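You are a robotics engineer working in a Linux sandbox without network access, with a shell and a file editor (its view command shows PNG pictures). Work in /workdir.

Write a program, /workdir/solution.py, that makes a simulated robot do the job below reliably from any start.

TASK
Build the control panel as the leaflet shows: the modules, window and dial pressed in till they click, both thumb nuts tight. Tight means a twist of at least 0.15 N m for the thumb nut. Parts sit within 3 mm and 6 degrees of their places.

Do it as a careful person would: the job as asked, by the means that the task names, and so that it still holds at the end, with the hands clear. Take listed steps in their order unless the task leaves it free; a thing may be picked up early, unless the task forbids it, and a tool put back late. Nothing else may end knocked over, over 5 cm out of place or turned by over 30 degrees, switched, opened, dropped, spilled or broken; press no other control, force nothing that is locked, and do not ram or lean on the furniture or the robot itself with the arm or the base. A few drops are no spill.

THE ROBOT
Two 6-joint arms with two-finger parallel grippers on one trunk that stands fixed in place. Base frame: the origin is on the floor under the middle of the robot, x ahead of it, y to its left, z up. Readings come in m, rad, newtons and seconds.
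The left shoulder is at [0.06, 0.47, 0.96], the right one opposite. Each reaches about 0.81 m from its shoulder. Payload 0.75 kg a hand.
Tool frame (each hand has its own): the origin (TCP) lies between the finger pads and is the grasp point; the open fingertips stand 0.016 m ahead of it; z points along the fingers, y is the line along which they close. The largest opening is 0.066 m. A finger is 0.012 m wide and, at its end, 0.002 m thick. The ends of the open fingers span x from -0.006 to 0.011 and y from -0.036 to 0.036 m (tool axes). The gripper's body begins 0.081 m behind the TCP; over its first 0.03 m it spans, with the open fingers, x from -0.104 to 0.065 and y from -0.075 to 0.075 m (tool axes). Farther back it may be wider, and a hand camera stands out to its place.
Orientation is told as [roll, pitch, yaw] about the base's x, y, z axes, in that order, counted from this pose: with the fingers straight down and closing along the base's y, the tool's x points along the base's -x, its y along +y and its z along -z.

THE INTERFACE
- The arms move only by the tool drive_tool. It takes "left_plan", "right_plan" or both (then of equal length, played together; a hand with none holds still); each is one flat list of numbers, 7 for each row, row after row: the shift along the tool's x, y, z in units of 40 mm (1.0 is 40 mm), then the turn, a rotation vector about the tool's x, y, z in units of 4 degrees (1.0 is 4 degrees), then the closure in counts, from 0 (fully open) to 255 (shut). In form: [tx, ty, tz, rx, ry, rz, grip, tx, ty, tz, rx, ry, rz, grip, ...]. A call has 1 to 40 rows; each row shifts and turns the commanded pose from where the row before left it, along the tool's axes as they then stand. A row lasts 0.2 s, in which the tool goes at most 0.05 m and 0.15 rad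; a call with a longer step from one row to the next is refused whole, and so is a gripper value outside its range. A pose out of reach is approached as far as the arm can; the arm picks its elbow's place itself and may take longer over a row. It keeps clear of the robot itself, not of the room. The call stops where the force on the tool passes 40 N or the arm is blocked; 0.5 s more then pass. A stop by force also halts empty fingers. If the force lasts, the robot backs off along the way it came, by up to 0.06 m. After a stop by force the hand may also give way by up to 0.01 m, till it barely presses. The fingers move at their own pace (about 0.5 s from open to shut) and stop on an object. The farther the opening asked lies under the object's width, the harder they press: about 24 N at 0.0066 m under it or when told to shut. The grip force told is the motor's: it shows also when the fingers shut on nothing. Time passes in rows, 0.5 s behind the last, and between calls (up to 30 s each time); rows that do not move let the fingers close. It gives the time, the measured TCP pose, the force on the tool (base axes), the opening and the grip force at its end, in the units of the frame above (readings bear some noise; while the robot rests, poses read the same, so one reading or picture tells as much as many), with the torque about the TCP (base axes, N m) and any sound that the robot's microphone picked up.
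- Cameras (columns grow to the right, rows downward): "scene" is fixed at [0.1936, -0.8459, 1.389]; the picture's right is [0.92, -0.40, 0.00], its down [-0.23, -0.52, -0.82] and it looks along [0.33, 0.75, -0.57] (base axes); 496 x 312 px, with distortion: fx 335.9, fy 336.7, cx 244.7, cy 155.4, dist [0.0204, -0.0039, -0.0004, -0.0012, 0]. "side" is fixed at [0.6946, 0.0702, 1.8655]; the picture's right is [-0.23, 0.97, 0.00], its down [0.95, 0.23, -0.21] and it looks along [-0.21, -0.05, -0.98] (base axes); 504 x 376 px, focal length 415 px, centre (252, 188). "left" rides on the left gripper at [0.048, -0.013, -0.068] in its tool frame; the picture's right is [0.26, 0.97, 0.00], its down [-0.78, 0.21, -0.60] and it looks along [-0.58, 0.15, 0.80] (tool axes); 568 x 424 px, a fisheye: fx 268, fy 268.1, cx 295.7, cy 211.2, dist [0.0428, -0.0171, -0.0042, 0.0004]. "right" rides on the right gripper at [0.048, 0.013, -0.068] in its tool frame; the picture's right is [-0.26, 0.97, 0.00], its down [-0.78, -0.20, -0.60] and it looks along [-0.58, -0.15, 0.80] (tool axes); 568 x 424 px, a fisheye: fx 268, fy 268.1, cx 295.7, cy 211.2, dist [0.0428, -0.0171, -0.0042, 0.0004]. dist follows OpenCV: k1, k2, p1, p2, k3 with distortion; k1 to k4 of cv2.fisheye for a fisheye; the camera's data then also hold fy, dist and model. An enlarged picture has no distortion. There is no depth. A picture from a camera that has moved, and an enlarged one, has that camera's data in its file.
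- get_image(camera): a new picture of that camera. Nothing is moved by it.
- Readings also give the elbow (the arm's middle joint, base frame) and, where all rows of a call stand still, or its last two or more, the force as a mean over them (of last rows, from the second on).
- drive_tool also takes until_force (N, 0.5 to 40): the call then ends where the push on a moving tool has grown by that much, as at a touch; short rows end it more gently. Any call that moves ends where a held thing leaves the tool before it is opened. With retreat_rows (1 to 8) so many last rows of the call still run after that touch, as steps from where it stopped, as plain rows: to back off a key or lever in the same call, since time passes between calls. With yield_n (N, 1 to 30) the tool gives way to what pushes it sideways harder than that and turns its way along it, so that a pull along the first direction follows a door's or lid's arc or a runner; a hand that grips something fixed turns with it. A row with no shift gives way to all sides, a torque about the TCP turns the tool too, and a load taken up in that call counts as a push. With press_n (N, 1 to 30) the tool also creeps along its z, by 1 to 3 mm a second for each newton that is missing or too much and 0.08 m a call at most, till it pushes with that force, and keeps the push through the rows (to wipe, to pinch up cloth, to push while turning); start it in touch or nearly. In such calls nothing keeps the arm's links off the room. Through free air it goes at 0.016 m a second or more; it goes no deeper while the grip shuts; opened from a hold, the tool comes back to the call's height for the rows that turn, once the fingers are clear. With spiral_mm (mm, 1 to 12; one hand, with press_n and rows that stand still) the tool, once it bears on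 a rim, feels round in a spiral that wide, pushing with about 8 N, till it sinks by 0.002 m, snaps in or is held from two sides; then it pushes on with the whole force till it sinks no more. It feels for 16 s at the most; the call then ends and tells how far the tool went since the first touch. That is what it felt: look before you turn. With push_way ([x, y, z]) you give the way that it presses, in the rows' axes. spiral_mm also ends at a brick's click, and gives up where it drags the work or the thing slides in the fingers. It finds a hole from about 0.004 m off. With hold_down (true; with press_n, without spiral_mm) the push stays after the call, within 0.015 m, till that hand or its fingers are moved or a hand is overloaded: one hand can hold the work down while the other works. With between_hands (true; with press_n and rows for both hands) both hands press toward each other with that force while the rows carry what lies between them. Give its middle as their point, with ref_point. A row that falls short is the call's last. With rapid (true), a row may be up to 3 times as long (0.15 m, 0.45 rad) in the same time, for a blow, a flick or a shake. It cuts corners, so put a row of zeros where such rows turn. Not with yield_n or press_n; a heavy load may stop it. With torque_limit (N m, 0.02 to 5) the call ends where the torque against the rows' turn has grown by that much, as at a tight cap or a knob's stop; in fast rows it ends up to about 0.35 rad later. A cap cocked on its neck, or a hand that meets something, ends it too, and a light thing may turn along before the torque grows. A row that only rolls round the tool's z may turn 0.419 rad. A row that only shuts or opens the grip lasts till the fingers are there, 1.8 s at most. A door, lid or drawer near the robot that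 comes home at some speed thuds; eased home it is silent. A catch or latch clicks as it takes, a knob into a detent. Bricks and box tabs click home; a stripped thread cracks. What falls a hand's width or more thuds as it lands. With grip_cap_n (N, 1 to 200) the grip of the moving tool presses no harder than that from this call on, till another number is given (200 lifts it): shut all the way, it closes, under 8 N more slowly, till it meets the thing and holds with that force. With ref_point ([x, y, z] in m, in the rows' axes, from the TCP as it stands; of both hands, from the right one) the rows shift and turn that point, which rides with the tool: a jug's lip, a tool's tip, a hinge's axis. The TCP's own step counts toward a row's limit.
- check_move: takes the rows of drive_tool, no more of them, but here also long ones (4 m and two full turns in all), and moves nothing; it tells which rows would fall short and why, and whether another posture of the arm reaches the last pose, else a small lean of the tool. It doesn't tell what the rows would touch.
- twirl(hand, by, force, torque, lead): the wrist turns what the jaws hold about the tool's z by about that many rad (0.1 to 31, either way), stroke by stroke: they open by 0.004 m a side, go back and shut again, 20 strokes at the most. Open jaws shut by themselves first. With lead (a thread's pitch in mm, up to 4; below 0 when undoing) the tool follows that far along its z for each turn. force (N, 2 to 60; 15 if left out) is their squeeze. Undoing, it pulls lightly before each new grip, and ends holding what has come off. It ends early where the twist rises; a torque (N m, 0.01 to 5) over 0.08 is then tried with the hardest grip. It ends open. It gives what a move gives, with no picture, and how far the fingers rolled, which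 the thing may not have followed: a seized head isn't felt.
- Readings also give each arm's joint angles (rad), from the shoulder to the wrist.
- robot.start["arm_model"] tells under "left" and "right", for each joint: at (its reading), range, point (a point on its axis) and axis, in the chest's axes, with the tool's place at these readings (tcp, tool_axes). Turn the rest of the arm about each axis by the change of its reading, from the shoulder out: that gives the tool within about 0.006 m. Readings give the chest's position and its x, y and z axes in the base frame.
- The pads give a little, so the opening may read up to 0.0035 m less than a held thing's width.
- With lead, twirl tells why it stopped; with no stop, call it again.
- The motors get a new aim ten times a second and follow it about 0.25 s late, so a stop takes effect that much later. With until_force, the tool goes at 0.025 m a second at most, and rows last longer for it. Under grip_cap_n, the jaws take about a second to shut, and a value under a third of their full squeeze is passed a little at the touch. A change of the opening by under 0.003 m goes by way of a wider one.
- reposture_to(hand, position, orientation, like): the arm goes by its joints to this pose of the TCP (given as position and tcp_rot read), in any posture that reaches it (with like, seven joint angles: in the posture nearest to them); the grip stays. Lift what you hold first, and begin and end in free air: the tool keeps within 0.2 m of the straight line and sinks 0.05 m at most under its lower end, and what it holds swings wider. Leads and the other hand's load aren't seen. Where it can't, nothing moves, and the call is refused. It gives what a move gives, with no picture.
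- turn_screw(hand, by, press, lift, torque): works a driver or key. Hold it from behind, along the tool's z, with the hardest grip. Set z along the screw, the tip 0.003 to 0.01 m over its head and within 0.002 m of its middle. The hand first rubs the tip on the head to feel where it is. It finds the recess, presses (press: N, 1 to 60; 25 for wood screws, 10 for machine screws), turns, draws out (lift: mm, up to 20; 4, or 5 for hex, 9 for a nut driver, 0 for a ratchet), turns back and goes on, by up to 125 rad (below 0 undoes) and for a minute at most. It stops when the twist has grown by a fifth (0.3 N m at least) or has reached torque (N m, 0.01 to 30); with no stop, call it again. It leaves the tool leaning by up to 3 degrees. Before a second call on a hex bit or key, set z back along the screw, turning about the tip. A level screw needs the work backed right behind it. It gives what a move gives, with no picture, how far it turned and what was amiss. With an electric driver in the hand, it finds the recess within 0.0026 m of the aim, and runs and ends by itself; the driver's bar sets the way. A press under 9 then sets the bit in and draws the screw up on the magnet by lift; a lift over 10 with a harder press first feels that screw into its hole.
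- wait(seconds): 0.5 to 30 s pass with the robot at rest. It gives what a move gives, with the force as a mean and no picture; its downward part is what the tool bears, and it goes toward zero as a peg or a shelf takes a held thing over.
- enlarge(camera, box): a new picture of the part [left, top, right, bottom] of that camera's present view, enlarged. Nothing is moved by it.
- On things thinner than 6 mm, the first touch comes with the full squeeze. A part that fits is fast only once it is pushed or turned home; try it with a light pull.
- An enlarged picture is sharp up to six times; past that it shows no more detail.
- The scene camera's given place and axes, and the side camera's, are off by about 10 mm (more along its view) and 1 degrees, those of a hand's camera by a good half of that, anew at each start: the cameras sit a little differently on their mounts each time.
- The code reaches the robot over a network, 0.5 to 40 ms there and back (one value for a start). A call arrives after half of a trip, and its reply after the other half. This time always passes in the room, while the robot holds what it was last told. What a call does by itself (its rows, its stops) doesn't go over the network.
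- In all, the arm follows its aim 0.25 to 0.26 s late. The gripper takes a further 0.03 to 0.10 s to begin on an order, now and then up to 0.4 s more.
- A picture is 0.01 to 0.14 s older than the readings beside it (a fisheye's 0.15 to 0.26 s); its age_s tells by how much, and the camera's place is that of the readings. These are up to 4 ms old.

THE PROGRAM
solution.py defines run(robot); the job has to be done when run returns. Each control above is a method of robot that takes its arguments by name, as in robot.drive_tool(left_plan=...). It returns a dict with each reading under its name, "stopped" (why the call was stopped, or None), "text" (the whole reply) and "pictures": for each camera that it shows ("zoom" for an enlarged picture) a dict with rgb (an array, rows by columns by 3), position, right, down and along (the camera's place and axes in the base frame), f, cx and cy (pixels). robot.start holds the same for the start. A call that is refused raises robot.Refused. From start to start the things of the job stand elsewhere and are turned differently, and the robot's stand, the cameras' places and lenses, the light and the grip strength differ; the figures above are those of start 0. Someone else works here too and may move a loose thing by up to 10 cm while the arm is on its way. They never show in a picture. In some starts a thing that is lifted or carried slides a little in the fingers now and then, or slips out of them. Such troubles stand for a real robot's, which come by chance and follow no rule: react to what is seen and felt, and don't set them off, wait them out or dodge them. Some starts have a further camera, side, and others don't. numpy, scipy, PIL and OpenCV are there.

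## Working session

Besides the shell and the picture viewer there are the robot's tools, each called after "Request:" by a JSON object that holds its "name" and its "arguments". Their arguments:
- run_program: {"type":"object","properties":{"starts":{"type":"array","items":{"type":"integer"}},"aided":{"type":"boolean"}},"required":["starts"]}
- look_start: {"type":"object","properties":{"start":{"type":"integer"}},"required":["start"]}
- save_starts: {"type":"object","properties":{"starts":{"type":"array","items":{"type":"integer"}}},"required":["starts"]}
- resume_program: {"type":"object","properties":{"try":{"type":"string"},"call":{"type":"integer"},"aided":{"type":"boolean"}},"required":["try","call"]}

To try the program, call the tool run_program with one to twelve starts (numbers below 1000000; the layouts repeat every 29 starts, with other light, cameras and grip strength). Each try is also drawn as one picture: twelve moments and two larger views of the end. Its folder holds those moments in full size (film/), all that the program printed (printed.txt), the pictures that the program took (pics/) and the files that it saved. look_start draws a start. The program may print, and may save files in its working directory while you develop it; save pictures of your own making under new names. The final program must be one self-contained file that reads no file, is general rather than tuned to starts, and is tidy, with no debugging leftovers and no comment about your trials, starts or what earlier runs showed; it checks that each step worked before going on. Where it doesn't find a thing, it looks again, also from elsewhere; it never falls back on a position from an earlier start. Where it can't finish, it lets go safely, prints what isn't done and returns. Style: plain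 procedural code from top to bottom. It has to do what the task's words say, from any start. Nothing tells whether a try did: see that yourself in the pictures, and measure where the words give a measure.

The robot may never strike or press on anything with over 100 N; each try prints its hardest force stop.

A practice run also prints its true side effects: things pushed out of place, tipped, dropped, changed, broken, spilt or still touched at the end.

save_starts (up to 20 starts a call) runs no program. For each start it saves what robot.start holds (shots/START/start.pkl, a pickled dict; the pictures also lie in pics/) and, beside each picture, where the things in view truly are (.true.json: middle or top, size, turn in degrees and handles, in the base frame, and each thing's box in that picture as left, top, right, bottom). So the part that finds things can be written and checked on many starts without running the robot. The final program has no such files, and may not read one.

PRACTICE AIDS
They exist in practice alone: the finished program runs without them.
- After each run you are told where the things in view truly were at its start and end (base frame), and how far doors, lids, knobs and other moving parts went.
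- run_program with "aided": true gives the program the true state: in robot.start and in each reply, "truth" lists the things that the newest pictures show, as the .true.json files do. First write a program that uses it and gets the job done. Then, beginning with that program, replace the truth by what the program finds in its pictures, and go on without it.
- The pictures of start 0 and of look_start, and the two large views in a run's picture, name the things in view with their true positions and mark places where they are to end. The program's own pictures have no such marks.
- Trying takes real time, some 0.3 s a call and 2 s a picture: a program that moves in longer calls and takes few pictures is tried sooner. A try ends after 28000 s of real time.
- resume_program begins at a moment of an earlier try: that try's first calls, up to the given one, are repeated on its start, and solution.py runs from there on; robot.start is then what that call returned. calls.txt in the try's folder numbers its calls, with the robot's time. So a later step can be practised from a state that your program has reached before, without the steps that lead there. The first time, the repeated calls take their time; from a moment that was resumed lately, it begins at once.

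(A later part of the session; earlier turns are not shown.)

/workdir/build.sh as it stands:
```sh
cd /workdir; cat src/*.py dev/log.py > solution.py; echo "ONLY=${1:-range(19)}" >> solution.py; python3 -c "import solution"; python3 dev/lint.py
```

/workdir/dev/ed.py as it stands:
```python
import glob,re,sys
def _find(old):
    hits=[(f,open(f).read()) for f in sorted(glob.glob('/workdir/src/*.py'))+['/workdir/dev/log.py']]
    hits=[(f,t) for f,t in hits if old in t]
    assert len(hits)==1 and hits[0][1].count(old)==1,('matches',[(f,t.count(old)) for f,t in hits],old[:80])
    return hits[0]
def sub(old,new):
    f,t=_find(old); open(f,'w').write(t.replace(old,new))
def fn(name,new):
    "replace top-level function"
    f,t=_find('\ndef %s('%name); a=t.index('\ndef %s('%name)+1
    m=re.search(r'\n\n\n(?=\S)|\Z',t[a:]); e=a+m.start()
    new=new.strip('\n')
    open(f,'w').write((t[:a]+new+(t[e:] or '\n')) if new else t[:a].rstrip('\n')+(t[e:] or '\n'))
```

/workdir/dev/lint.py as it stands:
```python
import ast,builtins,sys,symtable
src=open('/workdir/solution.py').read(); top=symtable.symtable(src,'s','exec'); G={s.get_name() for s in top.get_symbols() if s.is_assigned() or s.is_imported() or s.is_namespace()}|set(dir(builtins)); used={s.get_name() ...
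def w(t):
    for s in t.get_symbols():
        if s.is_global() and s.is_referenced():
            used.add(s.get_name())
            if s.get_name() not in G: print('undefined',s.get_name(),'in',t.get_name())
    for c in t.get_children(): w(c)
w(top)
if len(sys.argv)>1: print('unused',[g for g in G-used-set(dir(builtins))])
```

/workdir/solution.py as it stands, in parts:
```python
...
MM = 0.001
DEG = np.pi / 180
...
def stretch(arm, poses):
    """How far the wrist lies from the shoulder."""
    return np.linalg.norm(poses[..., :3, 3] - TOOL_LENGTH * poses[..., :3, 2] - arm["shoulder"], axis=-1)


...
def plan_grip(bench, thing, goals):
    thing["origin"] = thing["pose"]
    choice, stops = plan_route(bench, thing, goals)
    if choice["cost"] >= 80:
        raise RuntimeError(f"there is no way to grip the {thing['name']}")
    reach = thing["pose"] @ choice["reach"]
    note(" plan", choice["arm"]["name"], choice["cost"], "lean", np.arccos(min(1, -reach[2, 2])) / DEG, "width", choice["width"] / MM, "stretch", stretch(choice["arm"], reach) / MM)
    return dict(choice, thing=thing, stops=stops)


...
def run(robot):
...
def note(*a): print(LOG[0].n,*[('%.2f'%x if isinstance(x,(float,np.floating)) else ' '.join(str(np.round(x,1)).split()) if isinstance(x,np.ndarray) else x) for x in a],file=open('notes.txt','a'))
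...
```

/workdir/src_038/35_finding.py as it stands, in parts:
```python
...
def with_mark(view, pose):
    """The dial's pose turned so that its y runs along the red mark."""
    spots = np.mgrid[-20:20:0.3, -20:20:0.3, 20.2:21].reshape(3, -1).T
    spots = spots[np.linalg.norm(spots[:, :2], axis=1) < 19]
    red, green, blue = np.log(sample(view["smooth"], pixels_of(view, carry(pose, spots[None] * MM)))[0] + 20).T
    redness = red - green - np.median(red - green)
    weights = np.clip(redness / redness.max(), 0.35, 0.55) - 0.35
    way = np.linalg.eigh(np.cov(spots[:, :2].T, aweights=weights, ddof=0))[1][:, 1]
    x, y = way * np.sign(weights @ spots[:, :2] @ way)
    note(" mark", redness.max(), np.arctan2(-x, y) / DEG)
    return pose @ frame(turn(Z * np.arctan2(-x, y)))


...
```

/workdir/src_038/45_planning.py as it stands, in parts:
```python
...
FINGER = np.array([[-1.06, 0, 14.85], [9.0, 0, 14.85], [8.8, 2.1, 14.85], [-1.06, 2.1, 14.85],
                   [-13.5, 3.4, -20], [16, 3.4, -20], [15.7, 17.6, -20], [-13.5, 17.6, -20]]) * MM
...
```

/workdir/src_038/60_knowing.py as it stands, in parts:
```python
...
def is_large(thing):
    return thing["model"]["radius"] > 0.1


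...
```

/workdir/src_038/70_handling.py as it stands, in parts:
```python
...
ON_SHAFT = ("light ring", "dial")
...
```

```bash
cd /workdir/dev; python3 - <<'E'
from ed import *
sub('''    reach = thing["pose"] @ choice["reach"]
    note(" plan", choice["arm"]["name"], choice["cost"], "lean", np.arccos(min(1, -reach[2, 2])) / DEG, "width", choice["width"] / MM, "stretch", stretch(choice["arm"], reach) / MM)''',
'''    note(" plan", choice["arm"]["name"], choice["cost"], "lean", np.arccos(min(1, -(thing["pose"] @ choice["reach"])[2, 2])) / DEG, "width", choice["width"] / MM, "stretch", stretch(choice["arm"], thing["pose"] @ choice["reach"]) / MM)''')
E
cd ..; cat > dev/tidy.py <<'E'
# writes the tidy final solution.py from src/ (drops note/show/truth statements and the Log wrapper)
import ast,glob,subprocess
src=''.join(open(f).read() for f in sorted(glob.glob('/workdir/src/*.py'))); lines=src.split('\n'); drop=set()
for n in ast.walk(ast.parse(src)):
    if isinstance(n,(ast.Expr,ast.Assign)) and isinstance(n.value,ast.Call) and getattr(n.value.func,'id','') in('note','show','truth','Log'): drop|=set(range(n.lineno-1,n.end_lineno))
out='\n'.join(l for i,l in enumerate(lines) if i not in drop); tree=ast.parse(out); open('/workdir/solution.py','w').write(out)
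for f in [n for n in ast.walk(tree) if isinstance(n,ast.FunctionDef)]:
    st={n.id for n in ast.walk(f) if isinstance(n,ast.Name) and isinstance(n.ctx,ast.Store)}|{a.arg for a in f.args.args}; ld={n.id for n in ast.walk(f) if isinstance(n,ast.Name) and isinstance(n.ctx,ast.Load)}
    if st-ld-{'_'}: print('unused local',f.name,st-ld-{'_'})
print(len(out.split('\n')),'lines; longest',max(map(len,out.split('\n'))),'; >130:',sum(len(l)>130 for l in out.split('\n')))
subprocess.run(['python3','/workdir/dev/lint.py','x'])
E
python3 dev/tidy.py; cat src/10_shapes.py src/20_parts.py
```

```text
unused ['run']
unused local with_mark {'blue'}
2342 lines; longest 140 ; >130: 2


# ---------------------------------------------------------------- shapes

def prism(x, y, width, depth, foot, top, bevel=0.0, holes=(), shade=0, weight=(1.0, 1.0)):
    """An upright box, or a cylinder if depth is None, in mm; foot == top makes it a printed mark.

    holes are (x, y, width, depth) and go right through. shade is 1 if the top face is brighter
    than what borders on it, -1 if darker. weight tells how well the top and the other edges show.
    """
    def section(x, y, width, depth):
        return np.array([x, y, width / 2, (width if depth is None else depth) / 2]) * MM, depth is None

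    return {"section": section(x, y, width, depth), "foot": foot * MM, "top": top * MM, "bevel": bevel * MM,
            "holes": [section(*hole) for hole in holes], "shade": shade, "weight": weight}


def rim(section, pitch):
    """Points round a section, and the outward normals there."""
    (x, y, a, b), is_round = section
    if is_round:
        angle = np.linspace(0, 2 * np.pi, 4 * max(3, round(np.pi * a / 2 / pitch)), endpoint=False)
        normals = np.c_[np.cos(angle), np.sin(angle), 0 * angle]
        return [x, y, 0] + a * normals, normals
    points, normals = [], []
    for normal, along, out, half in ((X, Y, a, b), (Y, -X, b, a), (-X, -Y, a, b), (-Y, X, b, a)):
        count = max(1, int(2 * half / pitch + 0.3))
        offsets = ((np.arange(count) + 0.5) / count * 2 - 1) * max(half - 0.6 * MM, 0)
        points.append([x, y, 0] + out * normal + offsets[:, None] * along)
        normals.append(np.tile(normal, (count, 1)))
    return np.vstack(points), np.vstack(normals)


def shape(pitch, *prisms):
    """Samples the edges of the prisms every pitch mm.

    A row of edges holds: point, tangent, the normals of the two faces, bevel, shade, weight.
    A cylinder's flanks are its axis with the radius as bevel and no faces.
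    """
    pitch *= MM
    rows = []

    def add(points, tangent, first, second, bevel, shade, weight):
        columns = [np.broadcast_to(v, points.shape) for v in (points, tangent, first, second, [bevel, shade, weight])]
        if weight:
            rows.append(np.hstack(columns))

    for body in prisms:
        foot, top, (top_weight, side_weight) = body["foot"], body["top"], body["weight"]
        for section, sign in [(body["section"], 1)] + [(hole, -1) for hole in body["holes"]]:
            bevel = body["bevel"]
            points, normals = rim(section, pitch)
            normals = sign * normals
            points = points - bevel * normals
            add(points + (top - bevel) * Z, np.cross(Z, normals), normals, Z, bevel, body["shade"], top_weight)
            if top == foot:
                continue
            add(points + (foot + bevel) * Z, np.cross(Z, normals), normals, -Z, bevel, 0, side_weight)
            count = int((top - foot - 2 * bevel) / pitch + 0.3)
            if sign < 0 or count < 2:
                continue
            (x, y, a, b), is_round = section
            line = [x, y, foot + bevel] + ((np.arange(count) + 0.5) / count * (top - foot - 2 * bevel))[:, None] * Z
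            for i in (-1, 1):
                if is_round:
                    add(line, i * Z, 0, 0, a, 0, side_weight)
                else:
                    for j in (-1, 1):
                        add(line + [i * (a - bevel), j * (b - bevel), 0], Z, i * X, j * Y, bevel, 0, side_weight)
    solids = [body for body in prisms if body["top"] > body["foot"]]
    skin = np.vstack([rim(body["section"], 3 * pitch)[0] + height * Z
                      for body in solids for height in (body["foot"], body["top"])])
    low, high = skin.min(0), skin.max(0)
    corners = np.array([[x, y, z] for x in (low[0], high[0]) for y in (low[1], high[1]) for z in (low[2], high[2])])
    return {"edges": np.vstack(rows), "solids": solids, "skin": skin, "corners": corners, "size": high - low,
            "middle": high[2] / 2 * Z, "radius": np.linalg.norm(skin - high[2] / 2 * Z, axis=1).max()}


def crossing(section, starts, ways):
    """Where the rays starts + t * ways enter and leave a section."""
    (x, y, a, b), is_round = section
    p, d = starts[:, :2] - [x, y], ways[:, :2] + 1e-12
    if is_round:
        dd = (d * d).sum(1)
        middle = -(p * d).sum(1) / dd
        half = np.sqrt(np.maximum(middle ** 2 - ((p * p).sum(1) - a * a) / dd, 0))
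        return middle - half, middle + half
    middle, half = -p / d, [a, b] / np.abs(d)
    return np.maximum(*(middle - half).T), np.minimum(*(middle + half).T)


def first_hit(model, starts, ways):
    """How far each ray goes till it meets the model, not counting the surface that it starts on."""
    rise = ways[:, 2] + 1e-12
    result = np.full(len(starts), np.inf)
    for body in model["solids"]:
        low, high = (body["foot"] - starts[:, 2]) / rise, (body["top"] - starts[:, 2]) / rise
        enter, leave = crossing(body["section"], starts, ways)
        enter = np.maximum(np.maximum(enter, np.minimum(low, high)), 0.3 * MM + 1.5 * body["bevel"])
        leave = np.minimum(leave, np.maximum(low, high)) - 0.05 * MM
        hit = np.flatnonzero(leave > enter)
        for hole in body["holes"]:
            first, last = crossing(hole, starts[hit], ways[hit])
            enter[hit] = np.where(first < enter[hit] + 0.05 * MM, np.maximum(last, enter[hit]), enter[hit])
            hit = hit[leave[hit] > enter[hit]]
        result[hit] = np.minimum(result[hit], enter[hit])
    return result


def hidden(model, points, eye):
    """Which points the model hides from the eye, all in the model's frame."""
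    return np.isfinite(first_hit(model, points, unit(eye - points)))


def top_heights(model, pose, spots):
    """The height of the model's top over each spot, or minus infinity beside it."""
    starts = carry(inverse(pose), np.c_[spots, np.full(len(spots), 2.0)])
    return 2.0 - first_hit(model, starts, np.broadcast_to(-pose[2, :3], starts.shape))


def edge_points(edges, eye):
    """Where the edges show from the eye, allowing for their bevels, and which of them face it."""
    points, tangents, first, second = edges[:, 0:3], edges[:, 3:6], edges[:, 6:9], edges[:, 9:12]
    sight = unit(eye - points)
    a, b = (first * sight).sum(1), (second * sight).sum(1)
    across = unit(np.cross(tangents, sight))
    across[(across * (first + second)).sum(1) < 0] *= -1
    crease = (a > 0) & (b > 0)
    across[crease] = unit(first + second)[crease]
    flank = ~first.any(1)
    outward = (eye - points[flank]) * [1, 1, 0]
    across[flank] = unit(across[flank] + outward * edges[flank, 12:13] / ((outward ** 2).sum(1, keepdims=True) + 1e-9))
    facing = flank | ((np.maximum(a, b) > 0.08) & ~(crease & (np.minimum(a, b) < 0.02)))
    return points + edges[:, 12:13] * across, facing & (np.abs((tangents * sight).sum(1)) < 0.985)


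# ---------------------------------------------------------------- the kit
# A part's x runs along the panel to the right, its y to the back, its z up from its foot.

BUTTON_SPOTS = [(-24, -25), (4, -25), (32, -25), (60, -25), (94, -25), (100, 22)]
POST_SPOTS = [(-138, 0), (138, 0)]


def socket(x, y, width, depth, top):
    outer = (width + 5.7, None) if depth is None else (width + 5.35, depth + 5.35)
    inner = (width + 0.8, None if depth is None else depth + 0.8)
    return prism(x, y, *outer, 2, top, holes=[(x, y, *inner)], shade=1, weight=(1, 0.3))


def chamfered(width, height, chamfer):
    return (prism(0, 0, width, None, chamfer, height - chamfer),
            prism(0, 0, width - 2 * chamfer, None, 0, chamfer, weight=(0, 0.3)),
            prism(0, 0, width - 2 * chamfer, None, height - chamfer, height, weight=(0.3, 0)))


def digit(x):
    return prism(x, 0.3, 12.4, 16.5, 17.95, 17.95, holes=[(x, 4.3, 9.6, 5.8), (x, -3.3, 9.6, 6.5)], shade=1,
                 weight=(0.5, 0))


STATION = shape(
    3,
    prism(0, 22, 897, 500, -9, 0, weight=(0.3, 0)),
    *[prism(x, y, 23, None, 0, 6, holes=[(x, y, 15, None)]) for x in (-310, -260, -210) for y in (-27.7, 27.7)],
    *[prism(x, -137, 8, 80, 0, 9) for x in (-98, 81)], *[prism(247.5, y, 112, 8, 0, 9) for y in (-132, 57.5)])
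HOUSING = shape(
    2,
    prism(0, 0, 306, 102, 0, 19.5, holes=[(0, 0, 300, 96)]), prism(0, 0, 300, 96, 0, 3, weight=(0.3, 0)),
    *[prism(x, 0, 3, 92, 3, 8, shade=1, weight=(0.5, 0)) for x in (-80, 0, 80)],
    *[prism(x, y, width, None, foot, top, bevel) for x, y in POST_SPOTS
      for width, foot, top, bevel in ((18, 3, 8, 0), (12, 8, 30, 1.2), (5.7, 30, 45, 1))])
BOARD = shape(
    2,
    prism(0, 0, 296, 92, 0, 2, holes=[(x, y, 13, None) for x, y in POST_SPOTS], weight=(1, 0)),
    *[socket(x, y, 14, None, 11.9) for x, y in BUTTON_SPOTS],
    socket(-54, -29, 14, None, 5.9), socket(124, -28, 18, 12, 6.7), socket(32, 20, 80, 30, 6.7),
    socket(-85, 0, 28, 28, 6.7), socket(-122, 27, 20, 15, 6.7), socket(-122, -27, 20, 15, 6.7),
    prism(-35, 18, 26, 24, 2, 19, 0.6), prism(128, 34, 8, None, 2, 12, 0.6), prism(-58, 37, 8, None, 2, 12, 0.6))
FASCIA = shape(
    2,
    prism(0, 0, 306, 102, 10, 13, weight=(1, 0),
          holes=[(-85, 0, 41.3, None), (32, 20, 71.4, 23.5), *[(x, y, 6.6, None) for x, y in POST_SPOTS],
                 *[(x, y, 15.3, None) for x, y in BUTTON_SPOTS]]),
    prism(0, 0, 306, 102, 0, 10, holes=[(0, 0, 300, 96)], weight=(0, 0.3)))
SELECTOR = shape(1, prism(0, 0, 28, 28, 0, 12, 0.6), prism(0, 0, 6, None, 12, 35.2),
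                 prism(0, 0, 4.4, None, 35.2, 36, weight=(0.5, 0)))
DISPLAY = shape(1.5, prism(0, 0, 80, 30, 0, 18, 0.6), prism(0, -10, 70.6, 2.1, 17.95, 17.95, shade=1),
                digit(-19.4), digit(0.4), digit(17.4))
BUZZER = shape(0.7, *chamfered(14, 15, 1), prism(0, 0, 3.1, None, 14.97, 14.97, shade=1, weight=(2, 0)))
PLUG = shape(1, prism(0, 0, 18, 12, 0, 17, 0.6))
RELAY = shape(1, prism(0, 0, 20, 15, 0, 16, 0.6))
BUTTON = shape(0.8, *chamfered(14, 30, 1.5))
RING = shape(1, prism(0, 0, 37, None, 0, 1.5, holes=[(0, 0, 8.3, None)], weight=(0, 0)),
             prism(0, 0, 40, None, 1.5, 8.5, holes=[(0, 0, 6.8, None)]),
             prism(0, 0, 37, None, 8.5, 10, holes=[(0, 0, 8.3, None)], weight=(0.5, 0)))
NUT = shape(0.8, prism(0, 0, 14, None, 0, 4.8, holes=[(0, 0, 6.6, None)], weight=(0, 0.5)),
            prism(0, 0, 22, None, 4.8, 15.2, weight=(1, 0.5)),
            prism(0, 0, 20.4, None, 15.2, 16, holes=[(0, 0, 6.6, None)], weight=(1, 0)))
DIAL = shape(1.5, prism(0, 0, 45.9, None, 0, 18.1, weight=(0.7, 1)), prism(0, 0, 42, None, 18.1, 20, weight=(0.2, 0)))
WINDOW = shape(1.5, prism(0, 0, 70, 22, 0, 3, weight=(0, 0)), prism(0, 0, 80, 32, 3, 10.7, holes=[(0, 0, 71.4, 23)]))
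LANE = shape(20, prism(0, 0, 326, 122, 0, 20))
LEAFLET = shape(20, prism(0, 150, 440, 300, -4, 0))
RACK_CORNER = frame(None, np.array([600, 0, 0]) * MM)
LEAFLET_STAND = frame(turn(60 * DEG * X), np.array([-30, 116, 0]) * MM)


def kind(model, folds, colour, pinches=(), ups=(Z,), reversible=False):
    """A kind of thing. It looks the same in so many turns about its z, or in all if folds is 0.

    colour bounds its redness, blueness and lightness, as logarithms against the mat's.
    A pinch is a place to grip it: middle, the closing line's angles from its y, width, drawback.
    ups are the axes that may point upward while it lies about. A reversible thing looks the same upside down.
    """
    alike = np.array([frame(turn(Z * yaw)) for yaw in np.linspace(0, 2 * np.pi, folds or 24, endpoint=False)])
    return {"model": model, "folds": folds, "colour": np.reshape(colour, (3, 2)), "pinches": pinches, "ups": ups,
            "reversible": reversible, "alike": alike}


def box_pinches(width, depth, height):
    return [((0, 0, height), (90, 270), width, 0), ((0, 0, height), ACROSS, depth, 0)]


ACROSS, ANY_WAY = (0, 180), range(0, 360, 15)
PALE_GREY = (-0.04, 0.04, 0.035, 0.12, -1.0, 1.2)
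BUTTON_PINCHES = [((0, 0, 20), ANY_WAY, 14, 0)]
KINDS = {
    "station": kind(STATION, 1, (-0.2, 0.2, -0.2, 0.2, -1.0, 1.0)),
    "housing": kind(HOUSING, 2, (-0.12, 0.04, 0.04, 0.2, -2.5, 0.0)),
    "circuit board": kind(BOARD, 1, (-2.0, -0.15, -1.0, -0.06, -2.0, 0.5),
                          [((x, -25, 7.5), range(half - 45, half + 46, 15), 19.7, abs(x) / 60)
                           for x in (-24, 4, 32) for half in ACROSS]),
    "fascia": kind(FASCIA, 1, (0.0, 0.06, -0.03, 0.05, -0.2, 1.2),
                   [((x, y, 10), ACROSS, width, drawback + x / 40)
                    for x in (13, 30) for y, width, drawback in ((41.4, 19.3, 0), (-21.4, 59.3, 1))]),
    "selector switch": kind(SELECTOR, 4, (0.225, 0.6, -0.7, -0.05, -1.8, 0.4),
                            box_pinches(28, 28, 10) + [((0, 0, z), ANY_WAY, 6, z / 10 - 1) for z in (20, 29)], (Z, X)),
    "display": kind(DISPLAY, 1, (-0.25, 0.04, 0.04, 0.25, -3.5, 0.1),
                    [((x, 0, 13), ACROSS, 30, abs(x) / 25) for x in (-20, 0, 20)], (Z, Y)),
    "buzzer": kind(BUZZER, 0, (-0.14, 0.07, -0.01, 0.15, -3.5, -0.1), [((0, 0, 11.5), ANY_WAY, 14, 0)], (Z, X)),
    "coding plug": kind(PLUG, 2, (0.35, 0.85, -2.0, -0.17, -1.8, 0.7), box_pinches(18, 12, 12.5), (Z, X, Y), True),
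    "relay": kind(RELAY, 2, (-2.0, -0.04, 0.22, 1.2, -2.0, 0.7), box_pinches(20, 15, 12), (Z, X, Y), True),
    "grey button": kind(BUTTON, 0, PALE_GREY, BUTTON_PINCHES, (Z, X), True),
    "green button": kind(BUTTON, 0, (-2.0, -0.3, -1.2, -0.18, -1.5, 0.8), BUTTON_PINCHES, (Z, X), True),
    "red button": kind(BUTTON, 0, (0.35, 2.0, -0.28, 0.15, -2.5, 0.5), BUTTON_PINCHES, (Z, X), True),
    "light ring": kind(RING, 0, (-0.16, -0.04, 0.05, 0.16, -0.7, 1.2), [((0, 0, 5.5), ANY_WAY, 40, 0)], (Z,), True),
    "thumb nut": kind(NUT, 0, (-0.01, 0.2, -0.15, 0.11, -2.0, 1.2), [((0, 0, 9), ANY_WAY, 22, 0)], (Z, X)),
    "dial": dict(kind(DIAL, 0, PALE_GREY, [((0, 0, 11), ANY_WAY, 46, 0)]), alike=np.eye(4)[None]),
    "window": kind(WINDOW, 2, (-0.25, 0.06, -0.08, 0.2, -3.5, -0.6),
                   [((x, 0, 7.5), ACROSS, 32, abs(x) / 25) for x in (-20, 0, 20)]),
}
# These have no mark on any face, and two of their sides are only a millimetre apart.
BLOCKS = ("coding plug", "relay")

# The leaflet's steps: the part, and its seat in the housing's frame in mm.
STEPS = [
    ("circuit board", (0, 0, 8)),
    ("selector switch", (-85, 0, 10)), ("display", (32, 20, 10)),
    ("buzzer", (-54, -29, 10)), ("coding plug", (124, -28, 10)), ("relay", (-122, 27, 10)), ("relay", (-122, -27, 10)),
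    *[(colour + " button", (x, y, 10)) for colour, (x, y) in zip(["grey"] * 4 + ["green", "red"], BUTTON_SPOTS)],
    ("light ring", (-85, 0, 22)),
    ("fascia", (0, 0, 20)),
    *[("thumb nut", (x, y, 33)) for x, y in POST_SPOTS],
    ("dial", (-85, 0, 34)), ("window", (32, 20, 30)),
]
```

```bash
cd /workdir; cat src/45_planning.py
```

```text
# ---------------------------------------------------------------- room to move

CELL = 1.5 * MM
MAP_CORNER = np.array([0.1, -0.9])
MAP_SPOTS = MAP_CORNER + CELL * np.moveaxis(np.mgrid[:600, :1200], 0, -1)
PAD = np.array([3, 0, 12.5]) * MM
PADS_GIVE = 1.1 * MM
# Corners of a finger in the tool's frame, y counted from its pad: at its tip, then farther back.
FINGER = np.array([[-1.06, 0, 14.85], [9.0, 0, 14.85], [8.8, 2.1, 14.85], [-1.06, 2.1, 14.85],
                   [-13.5, 3.4, -20], [16, 3.4, -20], [15.7, 17.6, -20], [-13.5, 17.6, -20]]) * MM
FINGER_SKIN = np.array([point for ring in np.linspace(FINGER[:4], 1.5 * FINGER[4:] - 0.5 * FINGER[:4], 17) for k in range(4)
                        for point in np.linspace(ring[k], ring[k - 1], 2 + int(np.abs(ring[k] - ring[k - 1]).max() / 0.0045))[1:]])
KNUCKLE = np.array([[-13.5, 3.4, -20], [16, 3.4, -20], [19, 14, -26], [19, 45, -26], [27, 45, -42],
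                    [27, 12, -42], [-26, 7, -55], [22, 7, -55], [-20, 45, -55]]) * MM
PALM = np.array([(x, y, z) for x, z in ((-104, -81), (-110, -111), (-40, -81), (65, -81), (75, -111))
                 for y in (-75, -45, -15, 15, 45, 75)] + [(x, y, -62) for x in (38, 49, 60) for y in range(-24, 25, 12)]) * MM


def pivoted(vector):
    """A turn about the point between the pads, in the tool's frame."""
    return frame(turn(vector), PAD - turn(vector) @ PAD)


def on_finger(points, side, gap):
    return (points + gap / 2 * Y) * [1, side, 1]


def hand_points(gap):
    """Points on the outside of the hand, in the tool's frame."""
    return np.vstack([on_finger(FINGER_SKIN, -1, gap), on_finger(FINGER_SKIN, 1, gap), PALM])


def cells(points):
    index = np.round((points[..., :2] - MAP_CORNER) / CELL).astype(int).clip(0, np.array(MAP_SPOTS.shape[:2]) - 1)
    return index[..., 0], index[..., 1]


def stamp(heights, model, pose):
    """Raises a map of heights by a model."""
    rows, columns = cells(carry(pose, model["corners"]))
    box = np.s_[rows.min():rows.max() + 1, columns.min():columns.max() + 1]
    tops = top_heights(model, pose, MAP_SPOTS[box].reshape(-1, 2))
    heights[box] = np.maximum(heights[box], tops.reshape(heights[box].shape))


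def height_map(bench, without=()):
    """The heights of the bench and of all that is known to lie on it, apart from the given things."""
    heights = bench["fixtures"].copy()
    for thing in bench["things"]:
        if thing["pose"] is not None and not any(thing is other for other in without):
            stamp(heights, thing["model"], thing["pose"])
    return heights


def widened(heights, margin):
    size = 2 * round(margin * MM / CELL) + 1
    return cv2.dilate(heights, cv2.getStructuringElement(cv2.MORPH_ELLIPSE, (size, size)))


def danger_zones(heights):
    """Maps to keep above, each with the cost of a millimetre below it."""
    return [(heights, 2.0), (widened(heights, 3), 0.35), (widened(heights, 7.5), 0.08)]


def crowding(zones, tool, gap):
    """The cost of the hand's nearness to other things."""
    points = carry(tool, hand_points(gap))
    points[-len(PALM):, 2] -= 5 * MM
    index = cells(points)
    return sum(cost * np.clip((heights[index] - points[:, 2]).max() / MM, 0, 6 + 10 * cost) for heights, cost in zones)


# ---------------------------------------------------------------- planning grips and stopovers

STOPOVER_COST = 2.5
HOPELESS = 1e3


def strain(arm, tools, shifts=np.zeros(3)):
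    """The cost of holding the tool at each of these poses, moved by the shifts."""
    side, along = tools[..., :3, 0], tools[..., :3, 2]
    wrist = tools[..., :3, 3] - TOOL_LENGTH * along - arm["shoulder"] + shifts
    span = np.hypot(wrist[..., 0], wrist[..., 1])
    length = np.hypot(span, wrist[..., 2])
    rise, crook = np.arctan2(wrist[..., 2], span), np.arccos(np.minimum(length / ARM_LENGTH, 1))
    forearm = wrist * (np.cos(rise - crook) / span)[..., None]
    forearm[..., 2] = np.sin(rise - crook)
    bend = np.arccos((forearm * along).sum(-1).clip(-1, 1)) / DEG
    roll = np.abs(np.arctan2((forearm * tools[..., :3, 1]).sum(-1), -(forearm * side).sum(-1))) / DEG
    lean = np.arccos((-along[..., 2]).clip(-1, 1)) / DEG
    excess = ((length - 0.574) / 0.012, (0.26 - span) / 0.025, (18 - (rise + crook) / DEG) / 3, (35 - bend) / 10,
              (bend - 105) / 7, (roll - 135) / 10, np.minimum(0.19 - wrist[..., 0], -0.02 - wrist[..., 2]) / 0.015,
              (0.16 - np.linalg.norm(from_rack(arm, tools, shifts), axis=-1)) / 0.01)
    return (lean / 25) ** 2 + (roll / 220) ** 2 + sum(np.maximum(e, 0) ** 4 for e in excess)


def grips_of(thing):
    """All ways to grip a thing: the tool's poses in its frame, and the widths and drawbacks."""
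    tools, details = [], []
    for middle, yaws, width, drawback in thing["pinches"]:
        for yaw in yaws:
            for pitch in np.arange(-180, 180, 10 if len(yaws) > 2 else 5):
                rotation = turn(Z * yaw * DEG) @ turn(Y * pitch * DEG) @ TOOL_DOWN
                tools.append(frame(rotation, np.array(middle) * MM - rotation @ PAD))
                details.append((width * MM, drawback))
    return np.array(tools), *np.transpose(details)


def stopovers(bench, thing, heights):
    """Where the thing could be put down: for each of some poses, the shifts that give room, and their costs."""
    model, station = thing["model"], bench["station"]
    large = model["radius"] > 0.1
    x, y = np.mgrid[-0.4:0.41:0.03, -0.2:0.09:0.03].reshape(2, -1)
    spots = np.vstack([carry(station, np.c_[x, y, 0 * x]), thing["origin"][:3, 3]])
    floor, heights = bench["fixtures"] if large else ground(station, MAP_SPOTS), heights.copy()
    for pose in bench["lane"]:
        stamp(heights, LANE, pose)
    free = (heights < floor + MM) & (heights < station[2, 3] + 0.012) & (large | (floor > station[2, 3] - MM))
    room = cv2.distanceTransform(free.astype(np.uint8), cv2.DIST_L2, 3) * CELL
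    upright = thing["origin"][2, 2] > 0.7
    result = []
    for up in [Z] if upright else [Z, X, -X, Y, -Y][:5 if thing["folds"] == 1 else 4 if thing["folds"] else 2]:
        for yaw in np.arange(0, 1 if up[2] and len(thing["alike"]) >= 24 else 360, 15) * DEG + yaw_of(thing["origin"]):
            pose = resting(model, turn(Z * yaw) @ upward(up), np.zeros(2), 0)
            low, high = model["corners"][[0, -1]]
            body = np.stack(np.meshgrid(*map(np.linspace, low, high, (model["size"] / 0.009).astype(int) + 2)), -1)
            index = cells(spots[:, None] + carry(pose, body.reshape(-1, 3)))
            margins = room[index].min(1)
            shifts = np.c_[spots[:, :2], floor[index].max(1)]
            costs = ((0.008 if large else 0.016) / (margins + 1e-4)) ** 2
            costs += 3 * (floor[index] < station[2, 3] - MM).mean(1) + 2 * (model["size"] @ np.abs(up) > 0.04)
            if (costs < 4).any():
                result.append((pose, shifts[costs < 4], costs[costs < 4]))
    return result


def opening(width, play):
    return min(width + 2 * play * MM, FULL_GAP)


def seating_costs(arm, thing, goals, grips, widths, zones):
    """For each grip the cost of bringing the thing to the handiest of the goals, and which one that is."""
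    tools = goals[:, None] @ grips
    costs = 1.5 * strain(arm, tools)
    for i, j in np.argwhere(costs < 15):
        costs[i, j] += crowding(zones, shifted(tools[i, j], 2.5 * MM * Z), opening(widths[j], 2))
        if ENTRY[thing["name"]] < 5:
            costs[i, j] += 2 * crowding(zones[:1], shifted(tools[i, j], 0.5 * MM * Z), widths[j])
    return np.where(costs < 15, costs, HOPELESS).min(0), costs.argmin(0)


def plan_route(bench, thing, goals):
    """The cheapest way to get the thing to a goal, by way of stopovers where one grip can't do it.

    Gives the first grip, and the stopovers with what it costs to go on from each.
    """
    arms, heights = bench["arms"], height_map(bench, [thing])
    zones = danger_zones(heights)
    grips, widths, drawbacks = grips_of(thing)
    some_goals = goals if len(goals) < 24 else goals[:1]
    onward = np.array([seating_costs(arm, thing, some_goals, grips, widths, zones)[0] for arm in arms]) + drawbacks
    stops = []
    for pose, shifts, costs in stopovers(bench, thing, heights):
        tools = pose @ grips
        usable = np.flatnonzero((tools[:, 2, :3] @ PALM.T).min(1) + tools[:, 2, 3] > 3 * MM)
        holding = np.array([strain(arm, tools[usable], shifts[:, None]) for arm in arms])
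        if len(usable):
            stops.append({"pose": pose, "shifts": shifts, "costs": costs, "usable": usable, "holding": holding})
    for _ in range(4):
        for stop in stops:
            usable, holding = stop["usable"], stop["holding"]
            stop["onward"] = (holding + onward[:, None, usable]).min((0, 2)) + stop["costs"] + STOPOVER_COST
            through = (holding + stop["onward"][:, None]).min(1) + drawbacks[usable]
            onward[:, usable] = np.minimum(onward[:, usable], through)
    return best_grip(bench, thing, onward, danger_zones(height_map(bench)) if is_large(thing) else zones), stops


def best_grip(bench, thing, onward, zones):
    """The cheapest grip on the thing as it lies. Where need be the hand is canted, and the thing gives way."""
    grips, widths, _ = grips_of(thing)
    cants = np.arange(-30, 31, 7.5)
    tools = thing["pose"] @ grips[:, None] @ np.array([pivoted(X * cant * DEG) for cant in cants])
    costs = np.array([strain(arm, tools) for arm in bench["arms"]]) + onward[..., None] + np.abs(cants) / 5
    best = {"cost": HOPELESS}
    for k, i, j in np.transpose(np.unravel_index(np.argsort(costs, axis=None)[:1500], costs.shape)):
        if costs[k, i, j] > best["cost"]:
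            break
        failures = sum(np.exp(-np.sum((tools[i, j, :3, :3] - tried) ** 2) / 0.3) for tried in thing["failed"])
        for play, drawback in ((8, 0), (4.5, 0.5)):
            gap = opening(widths[i], play)
            for rise in (0, 2):
                tool = shifted(tools[i, j], rise * MM * Z)
                cost = costs[k, i, j] + 2 * failures + drawback + rise / 3 + crowding(zones, tool, gap)
                if cost < best["cost"]:
                    best = {"cost": cost, "arm": bench["arms"][k], "reach": inverse(thing["pose"]) @ tool,
                            "grip": grips[i], "width": widths[i], "gap": gap}
    return best


def best_stopover(bench, hold):
    """The cheapest stopover for the thing in the hand: its cost and the thing's pose there."""
    thing, options = hold["thing"], []
    for stop in hold["stops"]:
        poses = stop["pose"] @ thing["alike"]
        costs = strain(hold["arm"], poses @ hold["grip"], stop["shifts"][:, None]) + stop["onward"][:, None]
        options += [(costs[i, j], shifted(poses[j], stop["shifts"][i])) for i, j in enumerate(costs.argmin(1))]
    zones, gap = danger_zones(height_map(bench, [thing])), opening(hold["width"], 5)
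    options = [(cost + crowding(zones, pose @ hold["grip"], gap), pose)
               for cost, pose in sorted(options, key=lambda o: o[0])[:300]]
    return min(options, key=lambda o: o[0], default=(HOPELESS, thing["origin"]))
```

```bash
cd /workdir; python3 sh.py with_mark; sed -i 's/red, green, blue = np.log(sample/red, green, _ = np.log(sample/' src/35_finding.py; python3 dev/tidy.py; awk 'length>130' solution.py; cp solution.py solution_tidy_038.py; sh build.sh
```

```text
def with_mark(view, pose):
    """The dial's pose turned so that its y runs along the red mark."""
    spots = np.mgrid[-20:20:0.3, -20:20:0.3, 20.2:21].reshape(3, -1).T
    spots = spots[np.linalg.norm(spots[:, :2], axis=1) < 19]
    red, green, blue = np.log(sample(view["smooth"], pixels_of(view, carry(pose, spots[None] * MM)))[0] + 20).T
    redness = red - green - np.median(red - green)
    weights = np.clip(redness / redness.max(), 0.35, 0.55) - 0.35
    way = np.linalg.eigh(np.cov(spots[:, :2].T, aweights=weights, ddof=0))[1][:, 1]
    x, y = way * np.sign(weights @ spots[:, :2] @ way)
    note(" mark", redness.max(), np.arctan2(-x, y) / DEG)
    return pose @ frame(turn(Z * np.arctan2(-x, y)))

unused ['run']
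2342 lines; longest 140 ; >130: 2
                        for point in np.linspace(ring[k], ring[k - 1], 2 + int(np.abs(ring[k] - ring[k - 1]).max() / 0.0045))[1:]])
    step, radius, load, patience = (3, 1.2, 1, 3) if is_large(hold["thing"]) else (1.2, 0, 0, 0) if name in ON_SHAFT else (1.8, 0.8, 1.1, 3)
```

```bash
cd /workdir/dev; python3 - <<'E'
from ed import *
sub('''    step, radius, load, patience = (3, 1.2, 1, 3) if is_large(hold["thing"]) else (1.2, 0, 0, 0) if name in ON_SHAFT else (1.8, 0.8, 1.1, 3)
''','''    step, radius, load, patience = ((3, 1.2, 1, 3) if is_large(hold["thing"]) else
                                    (1.2, 0, 0, 0) if name in ON_SHAFT else (1.8, 0.8, 1.1, 3))
''')
sub('''FINGER_SKIN = np.array([point for ring in np.linspace(FINGER[:4], 1.5 * FINGER[4:] - 0.5 * FINGER[:4], 17) for k in range(4)
                        for point in np.linspace(''','''FINGER_SKIN = np.array([
    point for ring in np.linspace(FINGER[:4], 1.5 * FINGER[4:] - 0.5 * FINGER[:4], 17) for k in range(4)
    for point in np.linspace(''')
E
cd ..; sh build.sh
```

```text
(no output)
```

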